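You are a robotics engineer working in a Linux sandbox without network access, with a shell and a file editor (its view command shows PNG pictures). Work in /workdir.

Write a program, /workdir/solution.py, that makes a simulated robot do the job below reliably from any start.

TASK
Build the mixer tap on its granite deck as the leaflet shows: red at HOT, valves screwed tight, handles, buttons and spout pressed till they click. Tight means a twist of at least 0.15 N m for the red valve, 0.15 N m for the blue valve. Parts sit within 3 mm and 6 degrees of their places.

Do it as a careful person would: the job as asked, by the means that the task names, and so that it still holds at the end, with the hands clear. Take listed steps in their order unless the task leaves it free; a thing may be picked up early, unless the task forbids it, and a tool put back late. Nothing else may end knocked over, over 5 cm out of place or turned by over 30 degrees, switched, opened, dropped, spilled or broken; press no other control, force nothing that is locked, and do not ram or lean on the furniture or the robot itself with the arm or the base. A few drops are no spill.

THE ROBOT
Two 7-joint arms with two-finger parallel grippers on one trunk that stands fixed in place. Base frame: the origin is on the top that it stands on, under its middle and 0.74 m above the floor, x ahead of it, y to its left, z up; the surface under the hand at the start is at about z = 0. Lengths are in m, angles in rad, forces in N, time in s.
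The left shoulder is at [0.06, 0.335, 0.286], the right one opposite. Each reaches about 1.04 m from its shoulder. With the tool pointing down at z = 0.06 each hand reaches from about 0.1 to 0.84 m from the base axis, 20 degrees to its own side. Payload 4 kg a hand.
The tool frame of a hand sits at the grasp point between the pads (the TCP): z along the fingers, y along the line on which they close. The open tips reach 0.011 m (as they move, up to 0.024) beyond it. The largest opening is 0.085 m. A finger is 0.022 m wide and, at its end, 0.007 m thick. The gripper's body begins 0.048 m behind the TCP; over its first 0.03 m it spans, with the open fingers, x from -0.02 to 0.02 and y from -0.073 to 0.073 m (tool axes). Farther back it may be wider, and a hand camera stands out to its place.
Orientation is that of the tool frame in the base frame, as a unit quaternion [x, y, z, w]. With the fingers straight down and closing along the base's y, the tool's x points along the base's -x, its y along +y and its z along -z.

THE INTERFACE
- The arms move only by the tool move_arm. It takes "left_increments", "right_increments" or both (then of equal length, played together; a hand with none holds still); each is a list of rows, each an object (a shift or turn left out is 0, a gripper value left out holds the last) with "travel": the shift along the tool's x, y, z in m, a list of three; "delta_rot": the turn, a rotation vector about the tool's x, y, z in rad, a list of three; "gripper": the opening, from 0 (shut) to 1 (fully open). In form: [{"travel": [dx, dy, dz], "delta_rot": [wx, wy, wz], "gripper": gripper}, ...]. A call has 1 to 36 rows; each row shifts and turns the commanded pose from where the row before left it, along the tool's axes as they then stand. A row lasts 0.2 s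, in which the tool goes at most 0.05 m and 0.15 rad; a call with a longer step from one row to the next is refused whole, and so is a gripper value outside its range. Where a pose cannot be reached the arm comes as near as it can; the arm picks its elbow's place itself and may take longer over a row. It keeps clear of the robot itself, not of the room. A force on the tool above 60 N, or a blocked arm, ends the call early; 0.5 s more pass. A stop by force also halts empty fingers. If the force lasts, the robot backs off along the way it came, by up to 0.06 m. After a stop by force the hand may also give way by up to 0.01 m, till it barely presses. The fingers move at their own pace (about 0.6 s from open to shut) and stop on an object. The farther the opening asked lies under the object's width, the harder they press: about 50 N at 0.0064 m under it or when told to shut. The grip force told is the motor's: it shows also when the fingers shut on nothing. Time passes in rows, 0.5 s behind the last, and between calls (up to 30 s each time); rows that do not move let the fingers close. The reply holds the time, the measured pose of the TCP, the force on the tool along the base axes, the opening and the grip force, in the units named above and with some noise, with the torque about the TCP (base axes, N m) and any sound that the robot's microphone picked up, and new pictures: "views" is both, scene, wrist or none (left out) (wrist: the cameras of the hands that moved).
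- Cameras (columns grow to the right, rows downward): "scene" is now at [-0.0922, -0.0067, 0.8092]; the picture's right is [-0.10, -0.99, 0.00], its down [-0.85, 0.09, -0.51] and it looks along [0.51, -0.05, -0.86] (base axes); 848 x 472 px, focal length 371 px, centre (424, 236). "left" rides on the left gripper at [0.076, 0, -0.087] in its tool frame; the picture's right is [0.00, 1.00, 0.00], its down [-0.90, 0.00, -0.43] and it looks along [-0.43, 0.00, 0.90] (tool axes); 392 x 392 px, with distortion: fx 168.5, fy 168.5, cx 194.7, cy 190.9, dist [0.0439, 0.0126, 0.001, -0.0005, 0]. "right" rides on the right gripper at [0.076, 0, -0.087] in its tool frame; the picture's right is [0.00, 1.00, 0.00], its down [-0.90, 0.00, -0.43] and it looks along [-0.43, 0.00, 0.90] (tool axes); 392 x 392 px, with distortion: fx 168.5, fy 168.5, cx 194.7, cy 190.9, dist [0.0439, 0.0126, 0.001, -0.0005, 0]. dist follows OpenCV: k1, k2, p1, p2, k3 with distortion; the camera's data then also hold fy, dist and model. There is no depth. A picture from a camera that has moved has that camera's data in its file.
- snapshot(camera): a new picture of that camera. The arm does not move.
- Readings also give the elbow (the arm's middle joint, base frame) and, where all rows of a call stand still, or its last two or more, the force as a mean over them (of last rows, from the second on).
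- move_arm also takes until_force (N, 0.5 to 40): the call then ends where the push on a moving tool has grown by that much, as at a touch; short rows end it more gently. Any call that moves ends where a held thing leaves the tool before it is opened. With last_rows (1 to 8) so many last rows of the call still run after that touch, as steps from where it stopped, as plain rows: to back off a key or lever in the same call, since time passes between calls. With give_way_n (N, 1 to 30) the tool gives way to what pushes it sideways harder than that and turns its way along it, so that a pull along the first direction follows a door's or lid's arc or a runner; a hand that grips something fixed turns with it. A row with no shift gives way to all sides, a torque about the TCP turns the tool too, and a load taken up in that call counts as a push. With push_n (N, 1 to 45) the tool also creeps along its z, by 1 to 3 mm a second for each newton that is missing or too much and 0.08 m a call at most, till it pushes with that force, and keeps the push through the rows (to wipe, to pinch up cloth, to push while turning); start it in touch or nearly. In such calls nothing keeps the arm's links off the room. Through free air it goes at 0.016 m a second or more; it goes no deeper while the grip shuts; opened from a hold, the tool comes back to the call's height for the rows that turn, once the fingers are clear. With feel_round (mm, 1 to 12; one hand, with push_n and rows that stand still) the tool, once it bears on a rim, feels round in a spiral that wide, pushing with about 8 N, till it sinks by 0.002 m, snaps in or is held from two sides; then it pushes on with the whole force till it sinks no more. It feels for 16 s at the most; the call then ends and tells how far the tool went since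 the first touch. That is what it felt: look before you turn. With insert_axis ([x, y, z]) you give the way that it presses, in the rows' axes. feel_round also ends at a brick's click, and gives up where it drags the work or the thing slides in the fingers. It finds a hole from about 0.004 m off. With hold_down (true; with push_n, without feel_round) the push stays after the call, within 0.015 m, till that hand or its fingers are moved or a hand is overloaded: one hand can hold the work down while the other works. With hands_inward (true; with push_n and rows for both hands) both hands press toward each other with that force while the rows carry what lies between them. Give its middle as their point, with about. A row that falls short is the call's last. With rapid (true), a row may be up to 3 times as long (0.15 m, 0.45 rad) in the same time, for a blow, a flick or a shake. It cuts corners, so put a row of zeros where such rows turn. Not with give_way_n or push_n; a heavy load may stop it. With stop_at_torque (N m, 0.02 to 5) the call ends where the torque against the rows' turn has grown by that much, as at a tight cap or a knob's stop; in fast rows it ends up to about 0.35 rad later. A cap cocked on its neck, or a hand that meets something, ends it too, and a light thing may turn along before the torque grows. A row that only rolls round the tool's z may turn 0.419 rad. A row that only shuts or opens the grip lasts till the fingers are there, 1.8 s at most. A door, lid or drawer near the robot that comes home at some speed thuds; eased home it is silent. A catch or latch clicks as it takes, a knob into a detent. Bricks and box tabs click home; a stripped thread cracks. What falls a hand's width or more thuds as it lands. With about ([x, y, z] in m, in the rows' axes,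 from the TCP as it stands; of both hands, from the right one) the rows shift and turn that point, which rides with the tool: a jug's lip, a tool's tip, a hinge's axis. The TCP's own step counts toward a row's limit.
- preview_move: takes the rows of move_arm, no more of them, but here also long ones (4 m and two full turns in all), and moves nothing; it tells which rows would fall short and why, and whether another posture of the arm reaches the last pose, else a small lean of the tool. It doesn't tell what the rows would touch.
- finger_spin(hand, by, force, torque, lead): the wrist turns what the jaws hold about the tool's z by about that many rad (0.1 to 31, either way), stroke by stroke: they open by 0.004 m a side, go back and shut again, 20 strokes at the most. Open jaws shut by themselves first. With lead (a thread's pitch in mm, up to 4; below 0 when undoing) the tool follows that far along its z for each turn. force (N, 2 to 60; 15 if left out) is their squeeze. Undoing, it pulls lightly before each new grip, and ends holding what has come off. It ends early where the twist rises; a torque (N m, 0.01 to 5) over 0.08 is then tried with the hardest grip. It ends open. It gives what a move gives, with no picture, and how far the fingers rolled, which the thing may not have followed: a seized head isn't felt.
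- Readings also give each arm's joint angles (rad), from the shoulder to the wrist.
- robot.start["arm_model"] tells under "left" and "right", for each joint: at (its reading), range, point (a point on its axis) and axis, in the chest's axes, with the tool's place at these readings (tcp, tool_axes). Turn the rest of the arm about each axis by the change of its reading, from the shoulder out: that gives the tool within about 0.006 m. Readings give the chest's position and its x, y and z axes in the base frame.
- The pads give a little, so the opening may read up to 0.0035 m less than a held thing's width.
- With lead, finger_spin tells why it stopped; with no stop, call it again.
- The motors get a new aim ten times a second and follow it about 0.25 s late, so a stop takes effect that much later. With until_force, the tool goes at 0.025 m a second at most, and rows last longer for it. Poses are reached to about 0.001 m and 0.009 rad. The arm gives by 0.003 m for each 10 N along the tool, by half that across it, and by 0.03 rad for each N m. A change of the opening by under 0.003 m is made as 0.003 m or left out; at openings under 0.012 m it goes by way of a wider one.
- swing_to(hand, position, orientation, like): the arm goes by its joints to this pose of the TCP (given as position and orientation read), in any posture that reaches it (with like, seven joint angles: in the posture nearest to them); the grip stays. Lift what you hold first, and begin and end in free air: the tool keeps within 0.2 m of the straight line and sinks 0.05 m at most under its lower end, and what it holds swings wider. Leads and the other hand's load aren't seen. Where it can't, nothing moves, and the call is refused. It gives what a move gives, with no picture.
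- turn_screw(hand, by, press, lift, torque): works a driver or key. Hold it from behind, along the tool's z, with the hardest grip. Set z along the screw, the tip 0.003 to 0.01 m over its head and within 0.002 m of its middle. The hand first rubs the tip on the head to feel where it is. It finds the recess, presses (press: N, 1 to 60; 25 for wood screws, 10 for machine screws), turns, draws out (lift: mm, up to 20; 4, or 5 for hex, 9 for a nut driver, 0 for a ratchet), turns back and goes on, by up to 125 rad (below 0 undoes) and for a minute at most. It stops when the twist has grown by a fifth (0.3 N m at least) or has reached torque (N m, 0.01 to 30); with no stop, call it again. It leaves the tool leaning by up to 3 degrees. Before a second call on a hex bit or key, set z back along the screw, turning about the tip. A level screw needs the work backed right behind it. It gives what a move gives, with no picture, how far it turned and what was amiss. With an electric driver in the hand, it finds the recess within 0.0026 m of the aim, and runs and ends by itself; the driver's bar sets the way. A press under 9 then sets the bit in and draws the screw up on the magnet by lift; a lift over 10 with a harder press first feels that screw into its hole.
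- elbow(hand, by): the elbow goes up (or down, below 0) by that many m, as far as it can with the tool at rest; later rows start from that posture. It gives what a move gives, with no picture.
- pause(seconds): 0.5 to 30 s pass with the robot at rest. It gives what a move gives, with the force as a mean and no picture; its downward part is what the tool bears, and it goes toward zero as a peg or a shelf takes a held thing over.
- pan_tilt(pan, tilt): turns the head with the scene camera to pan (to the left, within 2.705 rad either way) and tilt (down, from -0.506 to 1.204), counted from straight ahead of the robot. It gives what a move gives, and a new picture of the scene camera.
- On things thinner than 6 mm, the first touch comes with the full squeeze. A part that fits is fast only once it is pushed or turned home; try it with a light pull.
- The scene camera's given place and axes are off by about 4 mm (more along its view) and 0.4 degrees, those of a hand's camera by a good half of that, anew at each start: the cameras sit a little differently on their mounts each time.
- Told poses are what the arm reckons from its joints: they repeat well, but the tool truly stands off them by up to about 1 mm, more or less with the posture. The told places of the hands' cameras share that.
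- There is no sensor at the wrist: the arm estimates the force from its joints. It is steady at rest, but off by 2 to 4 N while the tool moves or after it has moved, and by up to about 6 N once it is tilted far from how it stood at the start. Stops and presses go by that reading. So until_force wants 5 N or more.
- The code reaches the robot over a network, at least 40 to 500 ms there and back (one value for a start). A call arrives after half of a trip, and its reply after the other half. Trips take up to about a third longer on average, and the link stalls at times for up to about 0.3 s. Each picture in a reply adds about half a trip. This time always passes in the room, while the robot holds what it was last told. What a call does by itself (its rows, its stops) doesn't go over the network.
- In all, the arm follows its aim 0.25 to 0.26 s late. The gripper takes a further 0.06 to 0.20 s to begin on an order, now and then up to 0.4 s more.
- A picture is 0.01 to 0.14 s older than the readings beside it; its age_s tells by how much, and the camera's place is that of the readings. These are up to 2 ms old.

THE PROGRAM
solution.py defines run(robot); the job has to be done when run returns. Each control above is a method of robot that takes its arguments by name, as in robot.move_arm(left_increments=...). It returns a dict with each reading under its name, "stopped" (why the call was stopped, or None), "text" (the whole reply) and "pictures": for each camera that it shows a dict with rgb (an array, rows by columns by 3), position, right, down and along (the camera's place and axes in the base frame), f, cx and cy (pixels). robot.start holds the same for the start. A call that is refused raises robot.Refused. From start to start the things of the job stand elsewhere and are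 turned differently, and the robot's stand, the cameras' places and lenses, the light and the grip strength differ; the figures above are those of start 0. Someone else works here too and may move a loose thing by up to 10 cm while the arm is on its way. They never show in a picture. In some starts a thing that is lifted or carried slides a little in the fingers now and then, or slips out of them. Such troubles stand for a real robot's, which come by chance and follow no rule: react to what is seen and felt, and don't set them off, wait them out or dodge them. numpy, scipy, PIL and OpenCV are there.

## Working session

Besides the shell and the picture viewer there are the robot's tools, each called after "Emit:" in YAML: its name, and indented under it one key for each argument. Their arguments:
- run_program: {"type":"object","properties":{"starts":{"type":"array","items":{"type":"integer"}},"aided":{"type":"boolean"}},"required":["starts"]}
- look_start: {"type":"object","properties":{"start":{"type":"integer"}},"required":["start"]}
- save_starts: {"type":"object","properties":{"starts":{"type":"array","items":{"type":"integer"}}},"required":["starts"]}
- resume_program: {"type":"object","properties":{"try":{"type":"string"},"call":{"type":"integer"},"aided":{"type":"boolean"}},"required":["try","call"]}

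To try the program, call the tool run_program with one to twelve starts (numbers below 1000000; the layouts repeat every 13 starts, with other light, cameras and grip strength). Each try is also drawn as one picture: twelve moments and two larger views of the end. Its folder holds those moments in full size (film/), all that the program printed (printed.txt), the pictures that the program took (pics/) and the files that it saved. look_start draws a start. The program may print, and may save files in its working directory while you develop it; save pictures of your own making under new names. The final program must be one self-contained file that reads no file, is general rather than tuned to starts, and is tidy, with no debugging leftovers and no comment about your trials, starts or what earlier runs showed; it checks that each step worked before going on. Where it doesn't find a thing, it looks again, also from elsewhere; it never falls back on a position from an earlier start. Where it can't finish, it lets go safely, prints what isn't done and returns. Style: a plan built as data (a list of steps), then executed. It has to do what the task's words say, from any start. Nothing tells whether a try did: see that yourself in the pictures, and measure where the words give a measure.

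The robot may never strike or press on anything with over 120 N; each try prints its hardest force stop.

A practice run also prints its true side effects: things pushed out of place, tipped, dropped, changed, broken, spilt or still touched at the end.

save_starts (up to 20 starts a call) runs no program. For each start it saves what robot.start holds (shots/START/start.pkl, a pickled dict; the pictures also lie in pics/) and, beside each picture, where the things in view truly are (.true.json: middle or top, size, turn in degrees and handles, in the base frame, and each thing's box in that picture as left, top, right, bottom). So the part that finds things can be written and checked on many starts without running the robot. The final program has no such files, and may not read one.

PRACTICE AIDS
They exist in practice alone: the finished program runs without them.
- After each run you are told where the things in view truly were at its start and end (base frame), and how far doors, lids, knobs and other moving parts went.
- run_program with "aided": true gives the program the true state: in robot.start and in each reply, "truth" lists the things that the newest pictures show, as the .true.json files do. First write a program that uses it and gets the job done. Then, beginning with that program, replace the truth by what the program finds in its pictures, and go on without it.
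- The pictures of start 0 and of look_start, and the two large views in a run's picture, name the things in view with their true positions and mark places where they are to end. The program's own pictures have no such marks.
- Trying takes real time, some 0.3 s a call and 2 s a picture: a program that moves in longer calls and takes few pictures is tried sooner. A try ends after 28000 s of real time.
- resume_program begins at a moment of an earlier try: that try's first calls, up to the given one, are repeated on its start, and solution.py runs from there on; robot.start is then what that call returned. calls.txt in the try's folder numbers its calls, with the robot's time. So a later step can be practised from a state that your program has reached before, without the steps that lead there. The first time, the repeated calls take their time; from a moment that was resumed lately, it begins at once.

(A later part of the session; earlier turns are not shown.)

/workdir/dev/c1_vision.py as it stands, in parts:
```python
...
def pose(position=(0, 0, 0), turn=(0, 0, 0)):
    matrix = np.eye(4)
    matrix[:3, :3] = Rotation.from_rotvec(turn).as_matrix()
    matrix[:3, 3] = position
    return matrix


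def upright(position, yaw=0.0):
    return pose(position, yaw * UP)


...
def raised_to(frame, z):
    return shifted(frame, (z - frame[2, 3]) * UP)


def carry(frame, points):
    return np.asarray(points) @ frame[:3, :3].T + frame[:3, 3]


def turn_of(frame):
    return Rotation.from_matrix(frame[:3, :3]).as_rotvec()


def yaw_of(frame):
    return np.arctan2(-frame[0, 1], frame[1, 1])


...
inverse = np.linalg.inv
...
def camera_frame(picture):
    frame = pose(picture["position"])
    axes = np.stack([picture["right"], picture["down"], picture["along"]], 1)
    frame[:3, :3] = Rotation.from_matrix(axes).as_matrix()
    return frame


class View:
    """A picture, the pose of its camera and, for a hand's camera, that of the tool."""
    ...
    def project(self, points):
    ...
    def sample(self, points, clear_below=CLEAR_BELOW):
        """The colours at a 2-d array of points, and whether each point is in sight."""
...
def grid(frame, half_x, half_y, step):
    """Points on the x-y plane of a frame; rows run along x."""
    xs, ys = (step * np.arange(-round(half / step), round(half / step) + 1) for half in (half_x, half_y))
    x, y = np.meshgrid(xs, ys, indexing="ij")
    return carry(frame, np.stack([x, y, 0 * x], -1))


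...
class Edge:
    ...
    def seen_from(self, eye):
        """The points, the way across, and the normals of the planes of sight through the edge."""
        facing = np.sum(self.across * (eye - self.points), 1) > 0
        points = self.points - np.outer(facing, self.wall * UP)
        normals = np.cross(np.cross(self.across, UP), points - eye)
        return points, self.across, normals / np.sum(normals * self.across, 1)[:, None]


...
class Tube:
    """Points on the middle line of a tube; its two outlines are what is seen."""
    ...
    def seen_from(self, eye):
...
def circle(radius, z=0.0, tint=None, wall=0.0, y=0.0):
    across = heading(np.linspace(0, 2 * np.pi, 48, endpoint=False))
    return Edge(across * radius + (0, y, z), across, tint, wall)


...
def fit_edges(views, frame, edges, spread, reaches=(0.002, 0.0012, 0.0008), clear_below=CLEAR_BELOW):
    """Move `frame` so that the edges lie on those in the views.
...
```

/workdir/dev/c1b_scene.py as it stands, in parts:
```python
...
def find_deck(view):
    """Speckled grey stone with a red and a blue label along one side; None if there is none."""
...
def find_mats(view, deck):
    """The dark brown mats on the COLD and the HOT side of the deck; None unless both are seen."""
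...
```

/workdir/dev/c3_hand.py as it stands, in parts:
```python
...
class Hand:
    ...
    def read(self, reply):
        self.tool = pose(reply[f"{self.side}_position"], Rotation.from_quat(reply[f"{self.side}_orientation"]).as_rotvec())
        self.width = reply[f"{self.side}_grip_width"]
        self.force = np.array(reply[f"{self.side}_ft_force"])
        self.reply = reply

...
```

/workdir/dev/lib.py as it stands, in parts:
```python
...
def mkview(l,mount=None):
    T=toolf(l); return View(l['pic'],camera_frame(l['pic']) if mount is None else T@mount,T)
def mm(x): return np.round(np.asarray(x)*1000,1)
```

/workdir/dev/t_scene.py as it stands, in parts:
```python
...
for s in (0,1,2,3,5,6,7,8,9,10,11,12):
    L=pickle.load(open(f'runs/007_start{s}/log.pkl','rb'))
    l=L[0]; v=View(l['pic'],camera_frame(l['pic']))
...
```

```bash
cd /workdir; cat dev/spy.py dev/e2.py dev/e4.py dev/mk.sh dev/lib.py dev/t_find.py
```

```text
# ================================ development only ================================
import pickle, os, glob, time, traceback
np.set_printoptions(precision=1, suppress=True, linewidth=200)
SKIP = ('hardest press', 'stops so far', 'left_', 'right_', 't:', 'chest', 'head pan', 'left joints', 'right joints', 'truth')


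class Spy:
    def __init__(self, robot):
        self._robot, self.start, self.Refused = robot, robot.start, robot.Refused
        self.log, self.n, self.tag, self.last = [], 0, '', dict(robot.start)
        self.trace = open('trace.txt', 'w')

    def note(self, *a):
        print(*a, file=self.trace, flush=True)

    def __getattr__(self, name):
        f = getattr(self._robot, name)

        def call(**kw):
            r = f(**kw)
            if name == 'preview_move':
                return r
            self.n += 1
            self.last.update(r)
            h = kw.get('hand') or ('left' if 'left_increments' in kw else 'right')
            rows = kw.get(h + '_increments', [])
            opts = {k: v for k, v in kw.items() if not k.endswith('increments') and k not in ('hand', 'views', 'like', 'position', 'orientation')}
            g = [round(x['gripper'] * 85, 1) for x in rows if 'gripper' in x]
            L = self.last
            R = Rotation.from_quat(L[h + '_orientation']).as_matrix()
            extra = [l for l in r['text'].split('\n') if l.strip() and not l.startswith(SKIP)]
            extra = [e[:110].replace('the force on the tool changed by as much as was asked; the commanded pose now lies on the row', 'FORCE') for e in extra]
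            self.note(self.n, L['t'], h[0].upper(), name if name != 'move_arm' else len(rows), opts or '', g or '', np.array(L[h + '_position']) * 1000,
                      'yaw', round(np.degrees(yaw_of(R)), 1), 'tilt', R[:2, 2] * 1000, 'F', L[h + '_ft_force'], 'T', L[h + '_wrist_torque'], 'w', L[h + '_grip_width'], L[h + '_finger_force'],
                      'J', [round(j, 1) for j in L[h + '_joint angles']], f'pic{len(self.log)}' if r.get('pictures') else '', '\n      >> ' + ' | '.join(extra) if extra else '')
            for cam, pic in (r.get('pictures') or {}).items():
                self.log.append(dict(tag=self.tag, cam=cam, pic=pic, n=self.n, read={k: v for k, v in self.last.items() if k not in ('pictures', 'arm_model', 'text')}))
            return r
        return call

    def dump(self):
        pickle.dump(self.log, open('log.pkl', 'wb'))


class Failure(Exception):
    pass


@dataclass
class Step:
    kind: Kind
    socket: str
    entry: float
    seat: float
    finish: str = "lay"


PLAN = [
    Step(PLATE, "middle", 0.05, 0.0),
    Step(RED_VALVE, "hot", 0.027, 0.022, "screw"),
    Step(BLUE_VALVE, "cold", 0.027, 0.022, "screw"),
    Step(ROSETTE, "hot", 0.071, 0.01),
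    Step(ROSETTE, "cold", 0.071, 0.01),
    Step(SHROUD, "hot", 0.071, 0.02),
    Step(SHROUD, "cold", 0.071, 0.02),
    Step(SLEEVE, "hot", 0.071, 0.05),
    Step(SLEEVE, "cold", 0.071, 0.05),
    Step(HANDLE, "hot", 0.071, 0.051, "click"),
    Step(HANDLE, "cold", 0.071, 0.051, "click"),
    Step(RED_BUTTON, "hot", 0.084, 0.077, "click"),
    Step(BLUE_BUTTON, "cold", 0.084, 0.077, "click"),
    Step(COLLAR, "middle", 0.05, 0.01),
    Step(BUSH, "middle", 0.05, 0.04),
]
TRANSIT = 0.235


def mm(x):
    return np.round(np.asarray(x) * 1000, 1)


def show(frame):
    return f"{mm(frame[:3, 3])} r{mm(turn_of(frame))}"


class Job:
    def __init__(self, robot):
        self.robot = robot
        self.hands = {side: Hand(robot, side) for side in ("left", "right")}
        self.decks, self.speckles = {}, {}
        self.active = None
        self.parts = []
        for t in robot.start["truth"]:
            yaw = np.radians(t["yaw"] - 90)
            if "deck" in t["name"]:
                self.deck = upright(np.array([*t["centre"][:2], DECK_TOP]), yaw)
            for step in PLAN:
                if step.kind.name == t["name"]:
                    self.parts.append([step.kind.name, upright([*t["centre"][:2], step.kind.stored], yaw)])
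                    break
        self.done = 0

    def use(self, side):
        hand = self.hands[side]
        if self.active not in (None, side):
            self.hands[self.active].park()
        self.active = side
        if side not in self.decks:
            self.learn_deck(hand)
        return hand

    def learn_deck(self, hand):
        deck = self.deck
        self.robot.tag = "cal"

        def over(y, z, yaw, tilt=(0, 0, 0)):
            return deck @ tool_down((0, y, z), hand.sign * (np.pi / 2 + yaw)) @ pose(turn=tilt)

        poses = [over(0, 0.17, 0), over(0.09, 0.08, 0), over(-0.09, 0.08, 0), over(0, 0.08, -0.6), over(0, 0.08, 0.5), over(0, 0.08, 1.5),
                 over(0, 0.095, 0, (0.3, 0, 0)), over(0, 0.095, 0, (-0.3, 0, 0)), over(0, 0.095, 0, (0, 0.3, 0)), over(0, 0.095, 0, (0, -0.3, 0))]
        hand.move(*hand.route(poses[0], 0.3))
        views = [hand.look(p) for p in poses]
        hand.mount, deck = calibrate(views, hand.mount, deck)
        views = [v.with_mount(hand.mount) for v in views]
        fit, self.speckles[hand.side] = map_deck(views, deck)
        self.decks[hand.side] = self.deck = fit.frame
        self.robot.note("deck", show(fit.frame), fit.support, "mount", show(hand.mount))

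    def grasp_pose(self, hand, kind, frame):
        want = yaw_of(self.deck) + hand.sign * np.pi / 2
        yaws = [want] if kind.grip_yaws is None else [yaw_of(frame) + y for y in kind.grip_yaws]
        grasps = [tool_down(frame[:3, 3] + (kind.tips + tip_depth(kind.width)) * UP, y) for y in yaws]
        grasps = [g for g in grasps if abs(hand.roll(g)) < ROLL_RANGE]
        g = min(grasps, key=lambda g: abs(wrap(yaw_of(g) - want)) + 0.3 * abs(hand.roll(g)))
        for lean in sorted(np.arange(-0.3, 0.3, 0.02), key=abs):
            if hand.stretch(shifted(g, 0.03 * UP) @ pose(turn=(0, lean, 0))) < REACH:
                break
        return shifted(g @ pose(turn=(0, lean, 0)), abs(lean) * 0.011 * UP)

    def pick(self, hand, kind, frame):
        note = self.robot.note
        grasp = inverse(frame) @ self.grasp_pose(hand, kind, frame)
        opening = kind.width + 0.016
        above = kind.height - kind.tips + 0.01
        first = hand.in_reach(raised_to(frame @ grasp @ pose((-0.06, 0.035, 0)), 0.11))
        views = [hand.look(*hand.route(first, TRANSIT), width=opening)]
        spread = (0.005, 0.005, 0.0003, 0, 0, 0.05 if kind is PLATE else 0)
        fit = fit_edges(views, frame, kind.edges, spread, (0.003, 0.002, 0.0012, 0.0008))
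        note("A", show(inverse(frame) @ fit.frame), round(fit.support, 2))
        hover = shifted(fit.frame @ grasp, above * UP)
        views.append(hand.look(hand.in_reach(raised_to(hover, 0.11)), hover))
        one = fit_edges(views[1:], fit.frame, kind.edges, spread)
        note("B", show(inverse(frame) @ one.frame), round(one.support, 2))
        fit = fit_edges(views, fit.frame, kind.edges, (0.002, 0.002, 0.002, 0, 0, spread[5]))
        note("AB", show(inverse(frame) @ fit.frame), round(fit.support, 2))
        fit = fit_edges(views, raised_to(fit.frame, kind.stored), kind.edges, (0.002, 0.002, 0.0003, 0, 0, spread[5]))
        frame = fit.frame
        hand.steer(shifted(frame @ grasp, 0.004 * UP), step=0.01)
        hand.steer(frame @ grasp)
        hand.grip(0)
        held = inverse(hand.tool) @ frame
        note("held", show(held @ inverse(inverse(grasp))), show(held))
        held[1, 3] = 0
        view = hand.look(shifted(hand.aim, 0.03 * UP), step=0.01)
        self.in_hand(hand, view, kind, held)
        return held

    def in_hand(self, hand, view, kind, held):
        fit = fit_edges([view], view.tool @ held, kind.edges, (0.002, 0.002, 0.0001, 0, 0, 0.02 if kind is PLATE else 0), clear_below=0.7)
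        free = fit_edges([view], view.tool @ held, kind.edges, (0.002, 0.002, 0.002, 0, 0, 0.02 if kind is PLATE else 0), clear_below=0.7)
        seen = inverse(view.tool) @ fit.frame
        self.robot.note("in hand", mm(seen[:3, 3] - held[:3, 3]), round(fit.support, 2), "free", mm((inverse(view.tool) @ free.frame)[:3, 3] - held[:3, 3]), mm(turn_of(inverse(held) @ seen)))
        return seen

    def place(self, hand, step, held):
        note = self.robot.note
        kind = step.kind
        deck = self.decks[hand.side]
        want = yaw_of(deck) + hand.sign * np.pi / 2
        turns = np.arange(0, 2 * np.pi - 0.01, kind.symmetry if kind.symmetry and step.finish != "screw" else 0.02)
        turn = min(turns, key=lambda t: abs(wrap(yaw_of(deck @ upright((0, 0, 0), t) @ inverse(held)) - want - 0.01)))

        def at(z):
            return deck @ upright((0, SOCKETS[step.socket], z), turn) @ inverse(held)

        view = hand.look(*hand.route(at(step.entry + 0.006), TRANSIT))
        seen = register(view, deck, self.speckles[hand.side])
        note("deck", None if seen is None else show(inverse(deck) @ seen))
        deck = deck if seen is None else raised_to(seen, deck[2, 3])
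        self.in_hand(hand, view, kind, held)
        hand.steer(at(step.entry + 0.002))
        hand.steer(at(step.entry + 0.001))
        note("off", show(inverse(hand.tool) @ at(step.entry + 0.001)))
        hand.steer(at(step.seat - 0.004), step=0.004, until_force=6)
        note("foot", show(inverse(deck) @ hand.tool @ held))
        if step.finish == "screw":
            hand.grip(kind.width + 0.012)
            rolled = 0
            for _ in range(4):
                turn = 0
                hand.move(deck @ tool_down((0, SOCKETS[step.socket], max(step.seat - rolled * 0.00175 / 6.283, 0.015) + kind.tips + tip_depth(0.028)), hand.sign * np.pi / 2), step=0.01) if abs(wrap(yaw_of(hand.tool) - want)) < 2.5 else hand.move(*hand.route(deck @ tool_down((0, SOCKETS[step.socket], max(step.seat - rolled * 0.00175 / 6.283, 0.015) + kind.tips + tip_depth(0.028)), hand.sign * np.pi / 2), 0))
                r = hand.control("finger_spin", by=14, force=15, torque=0.5, lead=1.75)
                rolled += r["fingers rolled"]
                if r["stopped"]:
                    break
        if step.finish == "click":
            hand.play([{"travel": [0, 0, 0]}] * 15, push_n=30)
            note("foot", show(inverse(deck) @ hand.tool @ held))
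        hand.grip(kind.width + 0.012)
        hand.look(shifted(hand.aim, 0.06 * UP), step=0.02)

    def perform(self, step):
        self.robot.tag = step.kind.name
        self.robot.note("=====", step.kind.name, step.socket)
        part = [p for p in self.parts if p[0] == step.kind.name][0]
        hand = self.use("left" if carry(inverse(self.deck), part[1][:3, 3])[1] > 0 else "right")
        self.robot.tag = step.kind.name
        held = self.pick(hand, step.kind, part[1])
        self.parts = [p for p in self.parts if p is not part]
        self.place(hand, step, held)


def save_state(job, robot):
    os.makedirs('/workdir/state', exist_ok=True)
    key = np.array(robot.last['left_position'] + robot.last['right_position'] + [robot.last['t'] * 1e-3])
    job.robot = None
    for h in job.hands.values():
        h.robot = None
    d = dict(job.__dict__)
    d['hands'] = {s: {k: v for k, v in h.__dict__.items() if k != 'reply'} for s, h in job.hands.items()}
    pickle.dump((key, robot.n, d), open(f'/workdir/state/{os.path.basename(os.getcwd())}_{robot.n}.pkl', 'wb'))
    job.robot = robot
    for h in job.hands.values():
        h.robot = robot
    robot.note('SAVED at call', robot.n)


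def load_state(robot):
    key = np.array(list(robot.start['left_position']) + list(robot.start['right_position']) + [robot.start['t'] * 1e-3])
    states = [pickle.load(open(f, 'rb')) for f in glob.glob('/workdir/state/*.pkl')]
    k, robot.n, d = min(states, key=lambda s: norm(s[0] - key))
    print('resumed at', robot.n, norm(k - key))
    job = Job.__new__(Job)
    job.__dict__.update(d)
    job.robot = robot
    for s in job.hands:
        h = Hand.__new__(Hand)
        h.__dict__.update(d['hands'][s])
        h.robot = robot
        h.read(robot.start)
        job.hands[s] = h
    return job


def run(robot):
    robot = Spy(robot)
    try:
        if robot.start['t'] > 0:
            job = load_state(robot)
        else:
            job = Job(robot)
            for hand in job.hands.values():
                hand.park()
            job.use('right')
        while job.done < min(len(PLAN), UNTIL):
            save_state(job, robot)
            job.perform(PLAN[job.done])
            job.done += 1
        save_state(job, robot)
    except Exception:
        traceback.print_exc()
        print(traceback.format_exc()[-600:])
    finally:
        robot.dump()


def run(robot):
    robot = Spy(robot)
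    try:
        hands = [Hand(robot, s) for s in ('left', 'right')]
        for h in hands:
            h.park()
        pic = robot.pan_tilt(pan=0.0, tilt=0.95)['pictures']['scene']
        view = View(pic, camera_frame(pic))
        deck = find_deck(view)
        mats = find_mats(view, deck)
        out = dict(mats=mats)
        for hand, mat in zip(hands, mats):
            robot.tag = 'cal'

            def over(y, z, yaw, tilt=(0, 0, 0)):
                return deck @ tool_down((0, y, z), hand.sign * (np.pi / 2 + yaw)) @ pose(turn=tilt)
            views = [hand.look(*hand.route(over(0.04 * hand.sign, 0.2, 0), 0.3))]
            deck = find_deck(views[0])
            poses = [over(0.09, 0.08, 0), over(-0.09, 0.08, 0), over(0, 0.08, -0.5), over(0, 0.08, 0.5), over(0, 0.08, 1.5),
                     over(0, 0.095, 0.5, (0.3, 0, 0)), over(0, 0.095, 0, (-0.3, 0, 0)), over(0, 0.095, 0, (0, 0.3, 0)), over(0, 0.095, 0, (0, -0.3, 0))]
            views += [hand.look(p) for p in poses]
            hand.mount, deck = calibrate(views, hand.mount, deck)
            views = [v.with_mount(hand.mount) for v in views]
            fit, speckle = map_deck(views, deck)
            deck = fit.frame
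            out[hand.side] = dict(mount=hand.mount, deck=deck, speckle=speckle)
            robot.note('deck', deck[:3, 3] * 1000, np.degrees(yaw_of(deck)), fit.support)
            robot.tag = 'survey'
            for x, y in ((0.10, 0.02), (0.02, 0.08), (-0.05, 0.02)):
                goal = hand.in_reach(mat @ tool_down((x, y * hand.sign, 0.20 if hand.sign > 0 else 0.14), hand.sign * np.pi / 2))
                hand.look(*hand.route(goal, 0.21 if x > 0.05 else 0))
            if hand.sign > 0:
                robot.tag = 'spout'
                for x, y in ((-0.05, -0.03), (-0.02, 0.13)):
                    hand.look(*hand.route(hand.in_reach(mat @ tool_down((x, y, 0.20), np.pi / 2))))
            hand.park()
        pickle.dump(out, open('cal.pkl', 'wb'))
    except Exception:
        print(traceback.format_exc()[-400:])
    finally:
        robot.dump()
#!/bin/bash
# mk.sh jobfile until
cd /workdir; cat dev/c1_vision.py dev/c2_parts.py dev/c1b_scene.py dev/c3_hand.py dev/spy.py $1 > solution.py; echo "UNTIL = $2" >> solution.py; python3 -c "import solution"
import sys,time,pickle,glob
exec(''.join(open('/workdir/dev/'+f).read() for f in ('c1_vision.py','c2_parts.py','c1b_scene.py')))
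np.set_printoptions(precision=1,suppress=True,linewidth=200)
def toolf(l):
    h=l['cam']; return pose(l['read'][h+'_position'],Rotation.from_quat(l['read'][h+'_orientation']).as_rotvec())
def mkview(l,mount=None):
    T=toolf(l); return View(l['pic'],camera_frame(l['pic']) if mount is None else T@mount,T)
def mm(x): return np.round(np.asarray(x)*1000,1)
exec(open('dev/lib.py').read())
KINDS=[PLATE,RED_VALVE,BLUE_VALVE,ROSETTE,COLLAR,BUSH,SHROUD,SLEEVE,HANDLE,RED_BUTTON,BLUE_BUTTON]
for d in sorted(glob.glob('runs/013*')):
    L=pickle.load(open(d+'/log.pkl','rb')); C=pickle.load(open(d+'/cal.pkl','rb')); T=L[0]['read']['truth']
    out={k.name:[] for k in KINDS}
    t=time.time()
    for h,mat in zip(('left','right'),C['mats']):
        V=[mkview(l,C[h]['mount']) for l in L if l['cam']==h and l['tag']=='cal']
        fit,_=map_deck(V,C[h]['deck']); print(d[-7:],h,mm(fit.frame[:3,3]),round(np.degrees(yaw_of(fit.frame)),2),round(fit.support,2),end=' | ')
        V=[mkview(l,C[h]['mount']) for l in L if l['cam']==h and l['tag']=='survey']
        for k in KINDS:
            pts,sc=ring_scores(V,raised_to(mat,k.stored),(0.19,0.14),k.edges if k is not PLATE else k.edges[:1])
            for p,s in peaks(pts,sc,4):
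                near=min(T,key=lambda t:norm(np.array(t['centre'][:2])-p[:2])); dist=norm(np.array(near['centre'][:2])-p[:2])
                out[k.name].append((s,near['name']==k.name and dist<0.003,near['name'].split()[-1][:5]+str(int(dist*1000))))
    print(round(time.time()-t,1))
    print('   ','; '.join(f"{k.split()[-1]} {min([s for s,ok,_ in v if ok]+[9]):.2f}/{max((s,n) for s,ok,n in v if not ok)[0]:.2f} {max((s,n) for s,ok,n in v if not ok)[1]}" for k,v in out.items()))
```

View /workdir/start0/pics/000_scene.png

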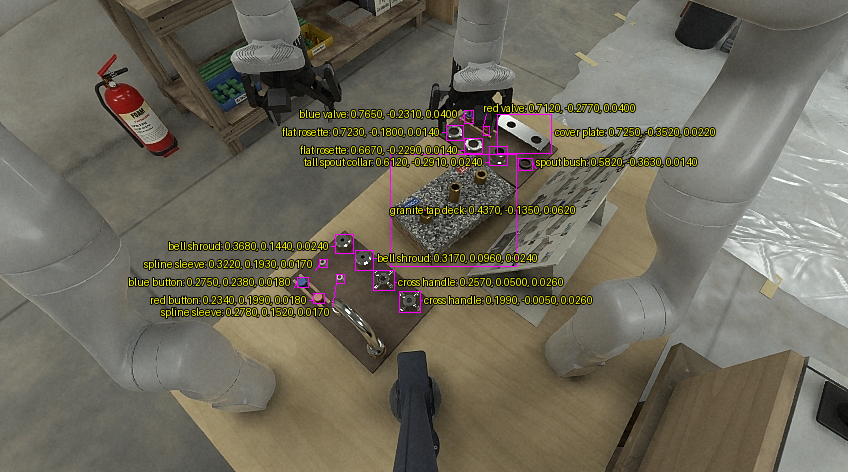

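```bash
cd /workdir; cat dev/show.py; python3 - <<'E'
import pickle
L=pickle.load(open('runs/013_start2/log.pkl','rb'))
print([(i,l['tag'],l['cam']) for i,l in enumerate(L) if l['tag']!='cal'])
for t in L[0]['read']['truth']: print({k:v for k,v in t.items() if k!='box'})
E
python3 dev/show.py runs/013_start2/log.pkl /tmp/a.png 11,12,13,14,15,26,27,28 0,0,392,260 1.3 3
```

```text
import sys,pickle,cv2,numpy as np
# show.py log.pkl out idx,idx.. [x0,y0,x1,y1] scale cols gamma
L=pickle.load(open(sys.argv[1],'rb'))
idx=[int(i) for i in sys.argv[3].split(',')] if sys.argv[3]!='all' else range(len(L))
x0,y0,x1,y1=[int(i) for i in sys.argv[4].split(',')]
k=float(sys.argv[5]); cols=int(sys.argv[6]); gam=float(sys.argv[7]) if len(sys.argv)>7 else 0.8
ims=[]
for i in idx:
    im=L[i]['pic']['rgb'][y0:y1,x0:x1,::-1]
    im=(255*(im/255.)**gam).astype(np.uint8)
    im=cv2.resize(im,None,fx=k,fy=k,interpolation=cv2.INTER_CUBIC)
    cv2.putText(im,f"{i} {L[i]['tag']}",(5,18),0,0.55,(0,255,255),1)
    ims.append(im)
while len(ims)%cols: ims.append(ims[0]*0)
cv2.imwrite(sys.argv[2],np.vstack([np.hstack(ims[i:i+cols]) for i in range(0,len(ims),cols)]))
[(0, '', 'scene'), (11, 'survey', 'left'), (12, 'survey', 'left'), (13, 'survey', 'left'), (14, 'spout', 'left'), (15, 'spout', 'left'), (26, 'survey', 'right'), (27, 'survey', 'right'), (28, 'survey', 'right')]
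{'name': 'granite tap deck', 'centre': [0.459, 0.005, 0.062], 'size': [0.28, 0.16, 0.123], 'yaw': 69.0, 'tilt': 0, 'foot_top_z': [0.0, 0.123]}
{'name': 'cover plate', 'centre': [0.445, -0.397, 0.022], 'size': [0.244, 0.056, 0.01], 'yaw': 173.0, 'tilt': 0, 'foot_top_z': [0.017, 0.027]}
{'name': 'flat rosette', 'centre': [0.572, -0.28, 0.014], 'size': [0.052, 0.052, 0.01], 'yaw': 83.0, 'tilt': 0, 'foot_top_z': [0.009, 0.019]}
{'name': 'bell shroud', 'centre': [0.565, 0.217, 0.024], 'size': [0.041, 0.041, 0.03], 'yaw': 90.0, 'tilt': 0, 'foot_top_z': [0.009, 0.039]}
{'name': 'spline sleeve', 'centre': [0.565, 0.285, 0.017], 'size': [0.015, 0.015, 0.016], 'yaw': 90.0, 'tilt': 0, 'foot_top_z': [0.009, 0.025]}
{'name': 'flat rosette', 'centre': [0.498, -0.271, 0.014], 'size': [0.052, 0.052, 0.01], 'yaw': 83.0, 'tilt': 0, 'foot_top_z': [0.009, 0.019]}
{'name': 'bell shroud', 'centre': [0.495, 0.217, 0.024], 'size': [0.041, 0.041, 0.03], 'yaw': 90.0, 'tilt': 0, 'foot_top_z': [0.009, 0.039]}
{'name': 'spline sleeve', 'centre': [0.505, 0.285, 0.017], 'size': [0.015, 0.015, 0.016], 'yaw': 90.0, 'tilt': 0, 'foot_top_z': [0.009, 0.025]}
{'name': 'tall spout collar', 'centre': [0.415, -0.272, 0.024], 'size': [0.042, 0.042, 0.03], 'yaw': 83.0, 'tilt': 0, 'foot_top_z': [0.009, 0.039]}
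{'name': 'spout bush', 'centre': [0.341, -0.298, 0.014], 'size': [0.037, 0.037, 0.01], 'yaw': 83.0, 'tilt': 0, 'foot_top_z': [0.009, 0.019]}
{'name': 'red valve', 'centre': [0.493, -0.337, 0.04], 'size': [0.028, 0.025, 0.056], 'yaw': 83.0, 'tilt': 0, 'foot_top_z': [0.012, 0.068]}
{'name': 'cross handle', 'centre': [0.42, 0.225, 0.026], 'size': [0.058, 0.058, 0.033], 'yaw': 90.0, 'tilt': 0, 'foot_top_z': [0.009, 0.042]}
{'name': 'red button', 'centre': [0.505, 0.35, 0.018], 'size': [0.022, 0.022, 0.016], 'yaw': 90.0, 'tilt': 0, 'foot_top_z': [0.011, 0.026]}
{'name': 'blue valve', 'centre': [0.562, -0.346, 0.04], 'size': [0.028, 0.025, 0.056], 'yaw': 83.0, 'tilt': 0, 'foot_top_z': [0.012, 0.068]}
{'name': 'cross handle', 'centre': [0.34, 0.225, 0.026], 'size': [0.058, 0.058, 0.033], 'yaw': 90.0, 'tilt': 0, 'foot_top_z': [0.009, 0.042]}
{'name': 'blue button', 'centre': [0.562, 0.35, 0.018], 'size': [0.022, 0.022, 0.016], 'yaw': 90.0, 'tilt': 0, 'foot_top_z': [0.011, 0.026]}
```

View /tmp/a.png

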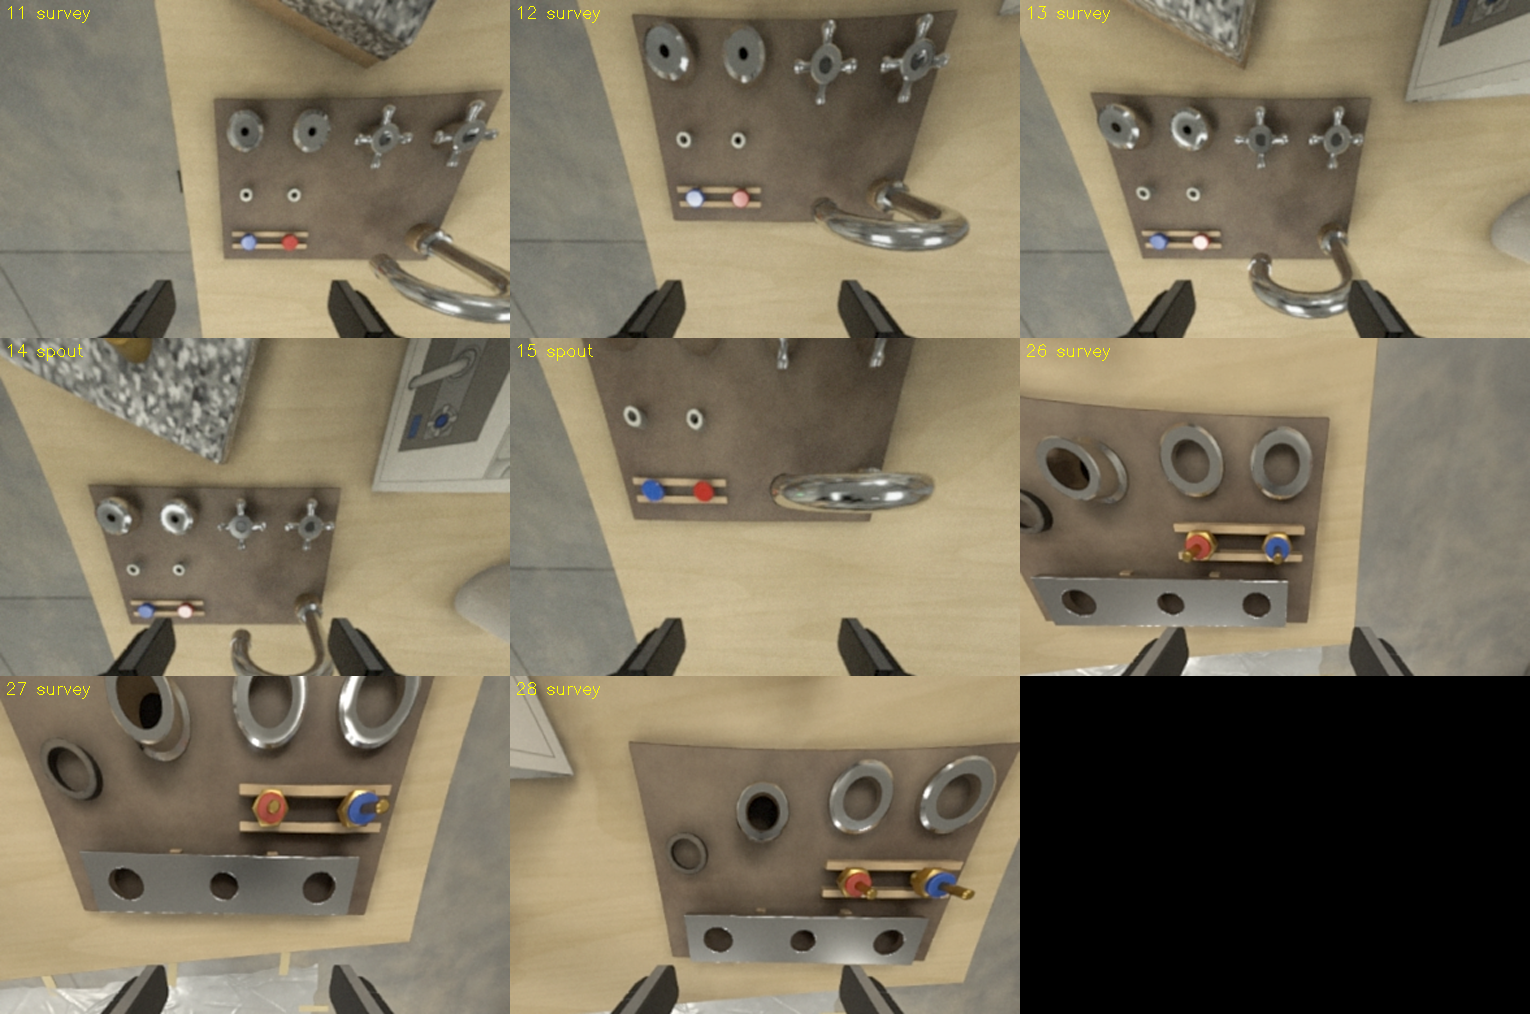

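```bash
cd /workdir; cat dev/t_scene.py; cat > dev/t_top.py <<'E'
exec(open('dev/lib.py').read())
ims=[]
for s in [0,1,2,3,5,6,7,8,9,10,11,12]:
    L=pickle.load(open(f'runs/007_start{s}/log.pkl','rb'))
    l=[l for l in L if l['cam']=='scene'][0]
    v=View(l['pic'],camera_frame(l['pic']))
    deck=find_deck(v); mats=find_mats(v,deck)
    d=(mats[0]-mats[1])[:3,3]; row=upright((mats[0]+mats[1])[:3,3]/2,np.arctan2(-d[0],d[1]))
    print(s,mm(row[:2,3]),round(np.degrees(yaw_of(row))),'deck',mm((inverse(row)@deck)[:2,3]),round(np.degrees(yaw_of(inverse(row)@deck))),[(mm((inverse(row)@m)[1,3]),round(np.degrees(yaw_of(inverse(row)@m)))) for m in mats])
    c,_=v.sample(grid(raised_to(row@pose((-0.1,0,0)),0.0),0.3,0.48,0.002))
    im=np.clip(c[::-1,::-1,::-1]*1.2,0,255).astype(np.uint8).copy()
    for u in (-0.15,-0.2): y=int(150-(u+0.1)/0.002); cv2.line(im,(0,y),(480,y),(0,255,255),1)
    cv2.putText(im,str(s),(5,20),0,0.7,(0,0,255),2); ims.append(im)
cv2.imwrite('/tmp/a.png',np.vstack([np.hstack(ims[i:i+3]) for i in range(0,12,3)]))
E
python3 dev/t_top.py
```

```text
import sys,time,pickle,glob
exec(open('dev/c1_vision.py').read()+'\nMAT_TOP=0.009\n'+open('dev/c1b_scene.py').read())
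np.set_printoptions(precision=1,suppress=True,linewidth=200)
ims=[]
for s in (0,1,2,3,5,6,7,8,9,10,11,12):
    L=pickle.load(open(f'runs/007_start{s}/log.pkl','rb'))
    l=L[0]; v=View(l['pic'],camera_frame(l['pic']))
    d=[t for t in l['read']['truth'] if 'deck' in t['name']][0]
    T=upright([*d['centre'][:2],DECK_TOP],np.radians(d['yaw']-90))
    t=time.time(); deck,sc=find_deck(v),0; t1=time.time()-t
    if deck is None: print(s,'none',sc); deck=T
    e=inverse(T)@deck
    mats=[(m,0) for m in find_mats(v,deck)]; brown=0
    print(s,'deck',e[:2,3]*1000,round(np.degrees(yaw_of(e)),1),round(sc,2),'mats',[(np.round(m[:2,3],3).tolist(),round(np.degrees(yaw_of(m))),round(float(q),2)) for m,q in mats],round(t1,1),round(time.time()-t,1))
    _,c,_=from_above(v,MAT_TOP); im=np.clip(c[...,::-1]*1.3,0,255).astype(np.uint8).copy()
    im[...,1]=np.maximum(im[...,1],brown*160)
    for m,q in mats:
        P=carry(m,[(a*0.15,b*0.1,0) for a,b in ((1,1),(1,-1),(-1,-1),(-1,1))]); px=((P[:,:2]-BENCH[:2,3]+BENCH_HALF)/BENCH_STEP)[:,::-1]
        cv2.polylines(im,[px.astype(np.int32)],True,(0,0,255))
    ims.append(im[::-1,::-1])
cv2.imwrite('v/a.png',np.vstack([np.hstack(ims[i:i+4]) for i in (0,4,8)]))
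0 [465. -90.] 47 deck [-53.5 -13. ] -11 [(np.float64(303.5), -5), (np.float64(-303.5), -5)]
1 [ 439.5 -156. ] 47 deck [-22.3  -2.6] -2 [(np.float64(283.3), -5), (np.float64(-283.3), 7)]
2 [456.  -25.5] 0 deck [ 3.  31.5] -21 [(np.float64(307.5), 0), (np.float64(-307.5), -9)]
3 [ 486.  -103.5] 46 deck [-45.7  -2. ] -10 [(np.float64(298.1), -4), (np.float64(-298.1), -4)]
5 [463.5  75. ] 2 deck [11.1 17.6] 7 [(np.float64(303.2), -2), (np.float64(-303.2), 4)]
6 [397.5 -36. ] 46 deck [-50.  -9.] -7 [(np.float64(283.2), -13), (np.float64(-283.2), 2)]
7 [457.5 100.5] 1 deck [49.5 -2.2] 11 [(np.float64(304.5), -1), (np.float64(-304.5), 2)]
8 [435.  -22.5] -3 deck [47.7  6.8] -3 [(np.float64(307.9), 6), (np.float64(-307.9), 3)]
9 [ 471.  -112.5] 45 deck [-39.3 -13.6] -6 [(np.float64(291.7), 0), (np.float64(-291.7), 3)]
10 [516.  27.] 1 deck [-35.9   6.4] 2 [(np.float64(306.0), -1), (np.float64(-306.0), -4)]
11 [ 450. -165.] 46 deck [40.3  1.5] -7 [(np.float64(271.6), -1), (np.float64(-271.6), -4)]
12 [ 457.5 -100.5] 45 deck [-33.9  -2.1] -9 [(np.float64(286.4), 0), (np.float64(-286.4), 15)]
```

View /tmp/a.png

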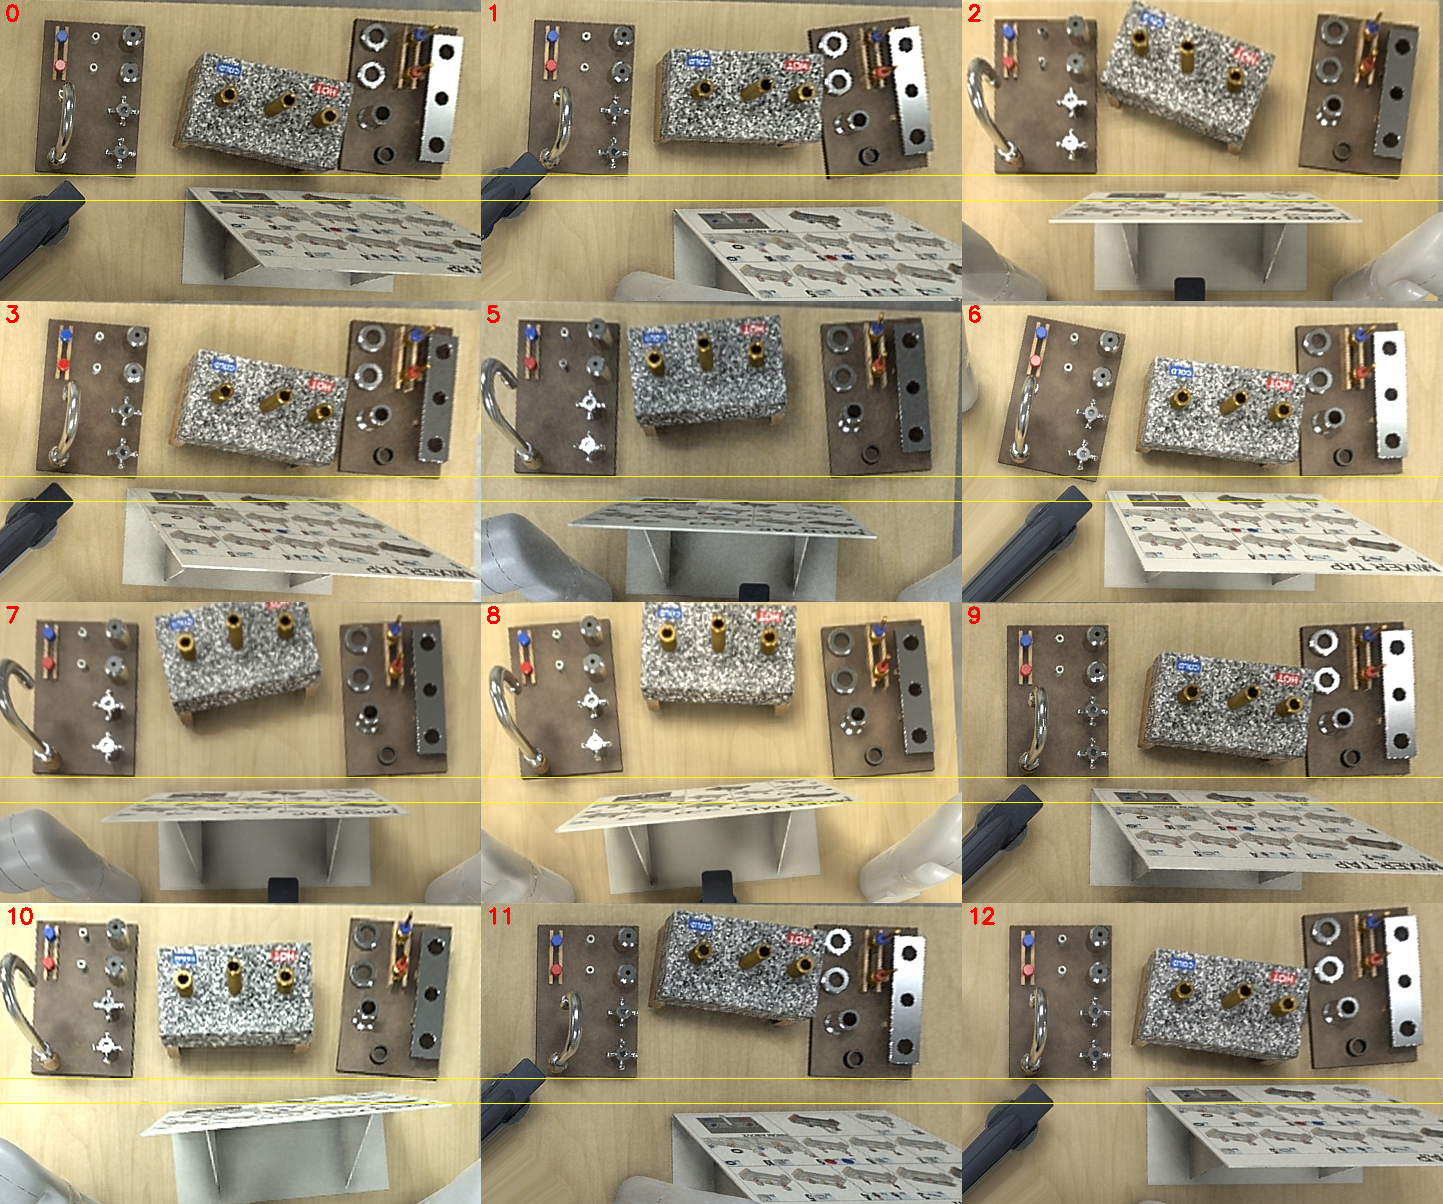

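```bash
cd /workdir; cat > dev/t_spout.py <<'E'
exec(open('dev/lib.py').read())
def line(R=0.045,zc=0.102,z0=0.04,end=np.pi,out=0.01):
    a=np.linspace(0,end,36)
    stem=[(0,0,z) for z in np.arange(z0,zc-0.002,0.004)]
    arch=np.stack([R-R*np.cos(a),0*a,zc+R*np.sin(a)],1)
    t=np.array([np.sin(end),0,np.cos(end)])
    return np.vstack([stem,arch]+[arch[-1]+t*s for s in np.arange(0.004,out,0.004)])
def overlay(v,frame,edges,k=2.5,crop=(0,0,392,270)):
    im=cv2.resize((255*(v.rgb[...,::-1]/255)**0.8).astype(np.uint8),None,fx=k,fy=k,interpolation=cv2.INTER_CUBIC)
    for e in edges:
        p,_,_=e.seen_from(carry(inverse(frame),v.eye))
        for q in (v.project(carry(frame,p))+0.5)*k-0.5: cv2.circle(im,(int(round(q[0])),int(round(q[1]))),1,(0,0,255),-1)
    return im
if __name__=='__main__':
  ims=[]
  for d in sorted(glob.glob('runs/013*')):
    L=pickle.load(open(d+'/log.pkl','rb')); C=pickle.load(open(d+'/cal.pkl','rb'))
    V=[mkview(l,C['left']['mount']) for l in L if l['cam']=='left' and l['tag'] in('survey','spout')]
    T=[t for l in L for t in l['read']['truth'] if 'spout' in t['name'] and 'swan' in t['name']]
    mat=C['mats'][0]
    f=raised_to(mat@pose((-0.123,0.06,0)),0.013)
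    best=None
    for dx in (-0.008,0,0.008):
      for dy in (-0.008,0,0.008):
        fit=fit_edges(V,f@pose((dx,dy,0)),[Tube(line(),0.0095)],(0.01,0.01,0.003,0.02,0.05,0.1),(0.006,0.004,0.002,0.001),0.25)
        if best is None or fit.support>best.support: best=fit
    f=best.frame
    res=[]
    for R in (0.043,0.044,0.045,0.046,0.047):
        fit=fit_edges(V,f,[Tube(line(R),0.0095)],(0.003,0.003,0.003,0.02,0.05,0.05),clear_below=0.25); res.append(round(fit.support,2))
    print(d[-7:],mm((inverse(mat)@f)[:2,3]),mm(f[:3,3]),mm(turn_of(inverse(mat)@f)),round(best.support,2),res,[round(fit_edges(V,f,[Tube(line(),r)],(0.003,0.003,0.003,0.02,0.05,0.05),clear_below=0.25).support,2) for r in (0.0085,0.009,0.0095,0.01,0.0105)],T[:1] and {k:T[0][k] for k in ('centre','size','yaw','tilt','foot_top_z')})
    for v in V[1:3]:
        im=overlay(v,f,[Tube(line(),0.0095),circle(0.018,0.03),circle(0.018,0.02)],3); c=(v.project(carry(f,(0.04,0,0.11)))*3).astype(int)
        im=np.pad(im,((300,300),(300,300),(0,0))); ims.append(im[c[1]+300-190:c[1]+300+130,c[0]+300-230:c[0]+300+230])
  cv2.imwrite('/tmp/a.png',np.vstack([np.hstack(ims[i:i+3]) for i in (0,3,6)]))
E
python3 dev/t_spout.py
```

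```text
_start1 [-123.8   49.6] [108.8  -7.   12.7] [17.8 24.1  2.6] 0.44 [np.float64(0.38), np.float64(0.4), np.float64(0.46), np.float64(0.47), np.float64(0.43)] [np.float64(0.42), np.float64(0.4), np.float64(0.46), np.float64(0.53), np.float64(0.54)] []
start10 [-135.3   74.4] [377.7 407.4  14.1] [  8.4  39.6 -24.1] 0.44 [np.float64(0.38), np.float64(0.41), np.float64(0.44), np.float64(0.4), np.float64(0.4)] [np.float64(0.39), np.float64(0.48), np.float64(0.44), np.float64(0.56), np.float64(0.6)] []
_start2 [-131.2   63.4] [324.8 345.4  14. ] [10.8 42.2 -7.4] 0.46 [np.float64(0.39), np.float64(0.44), np.float64(0.48), np.float64(0.43), np.float64(0.41)] [np.float64(0.42), np.float64(0.39), np.float64(0.48), np.float64(0.5), np.float64(0.56)] []
_start5 [-129.5   68.2] [323.5 446.2  14. ] [23.4 51.5 22.6] 0.49 [np.float64(0.45), np.float64(0.46), np.float64(0.51), np.float64(0.47), np.float64(0.44)] [np.float64(0.36), np.float64(0.45), np.float64(0.51), np.float64(0.58), np.float64(0.57)] []
_start6 [-113.2   66.3] [ 64.4 146.1  12.3] [-15.8  37.  -39.8] 0.45 [np.float64(0.45), np.float64(0.44), np.float64(0.45), np.float64(0.5), np.float64(0.45)] [np.float64(0.45), np.float64(0.5), np.float64(0.45), np.float64(0.5), np.float64(0.57)] []
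```

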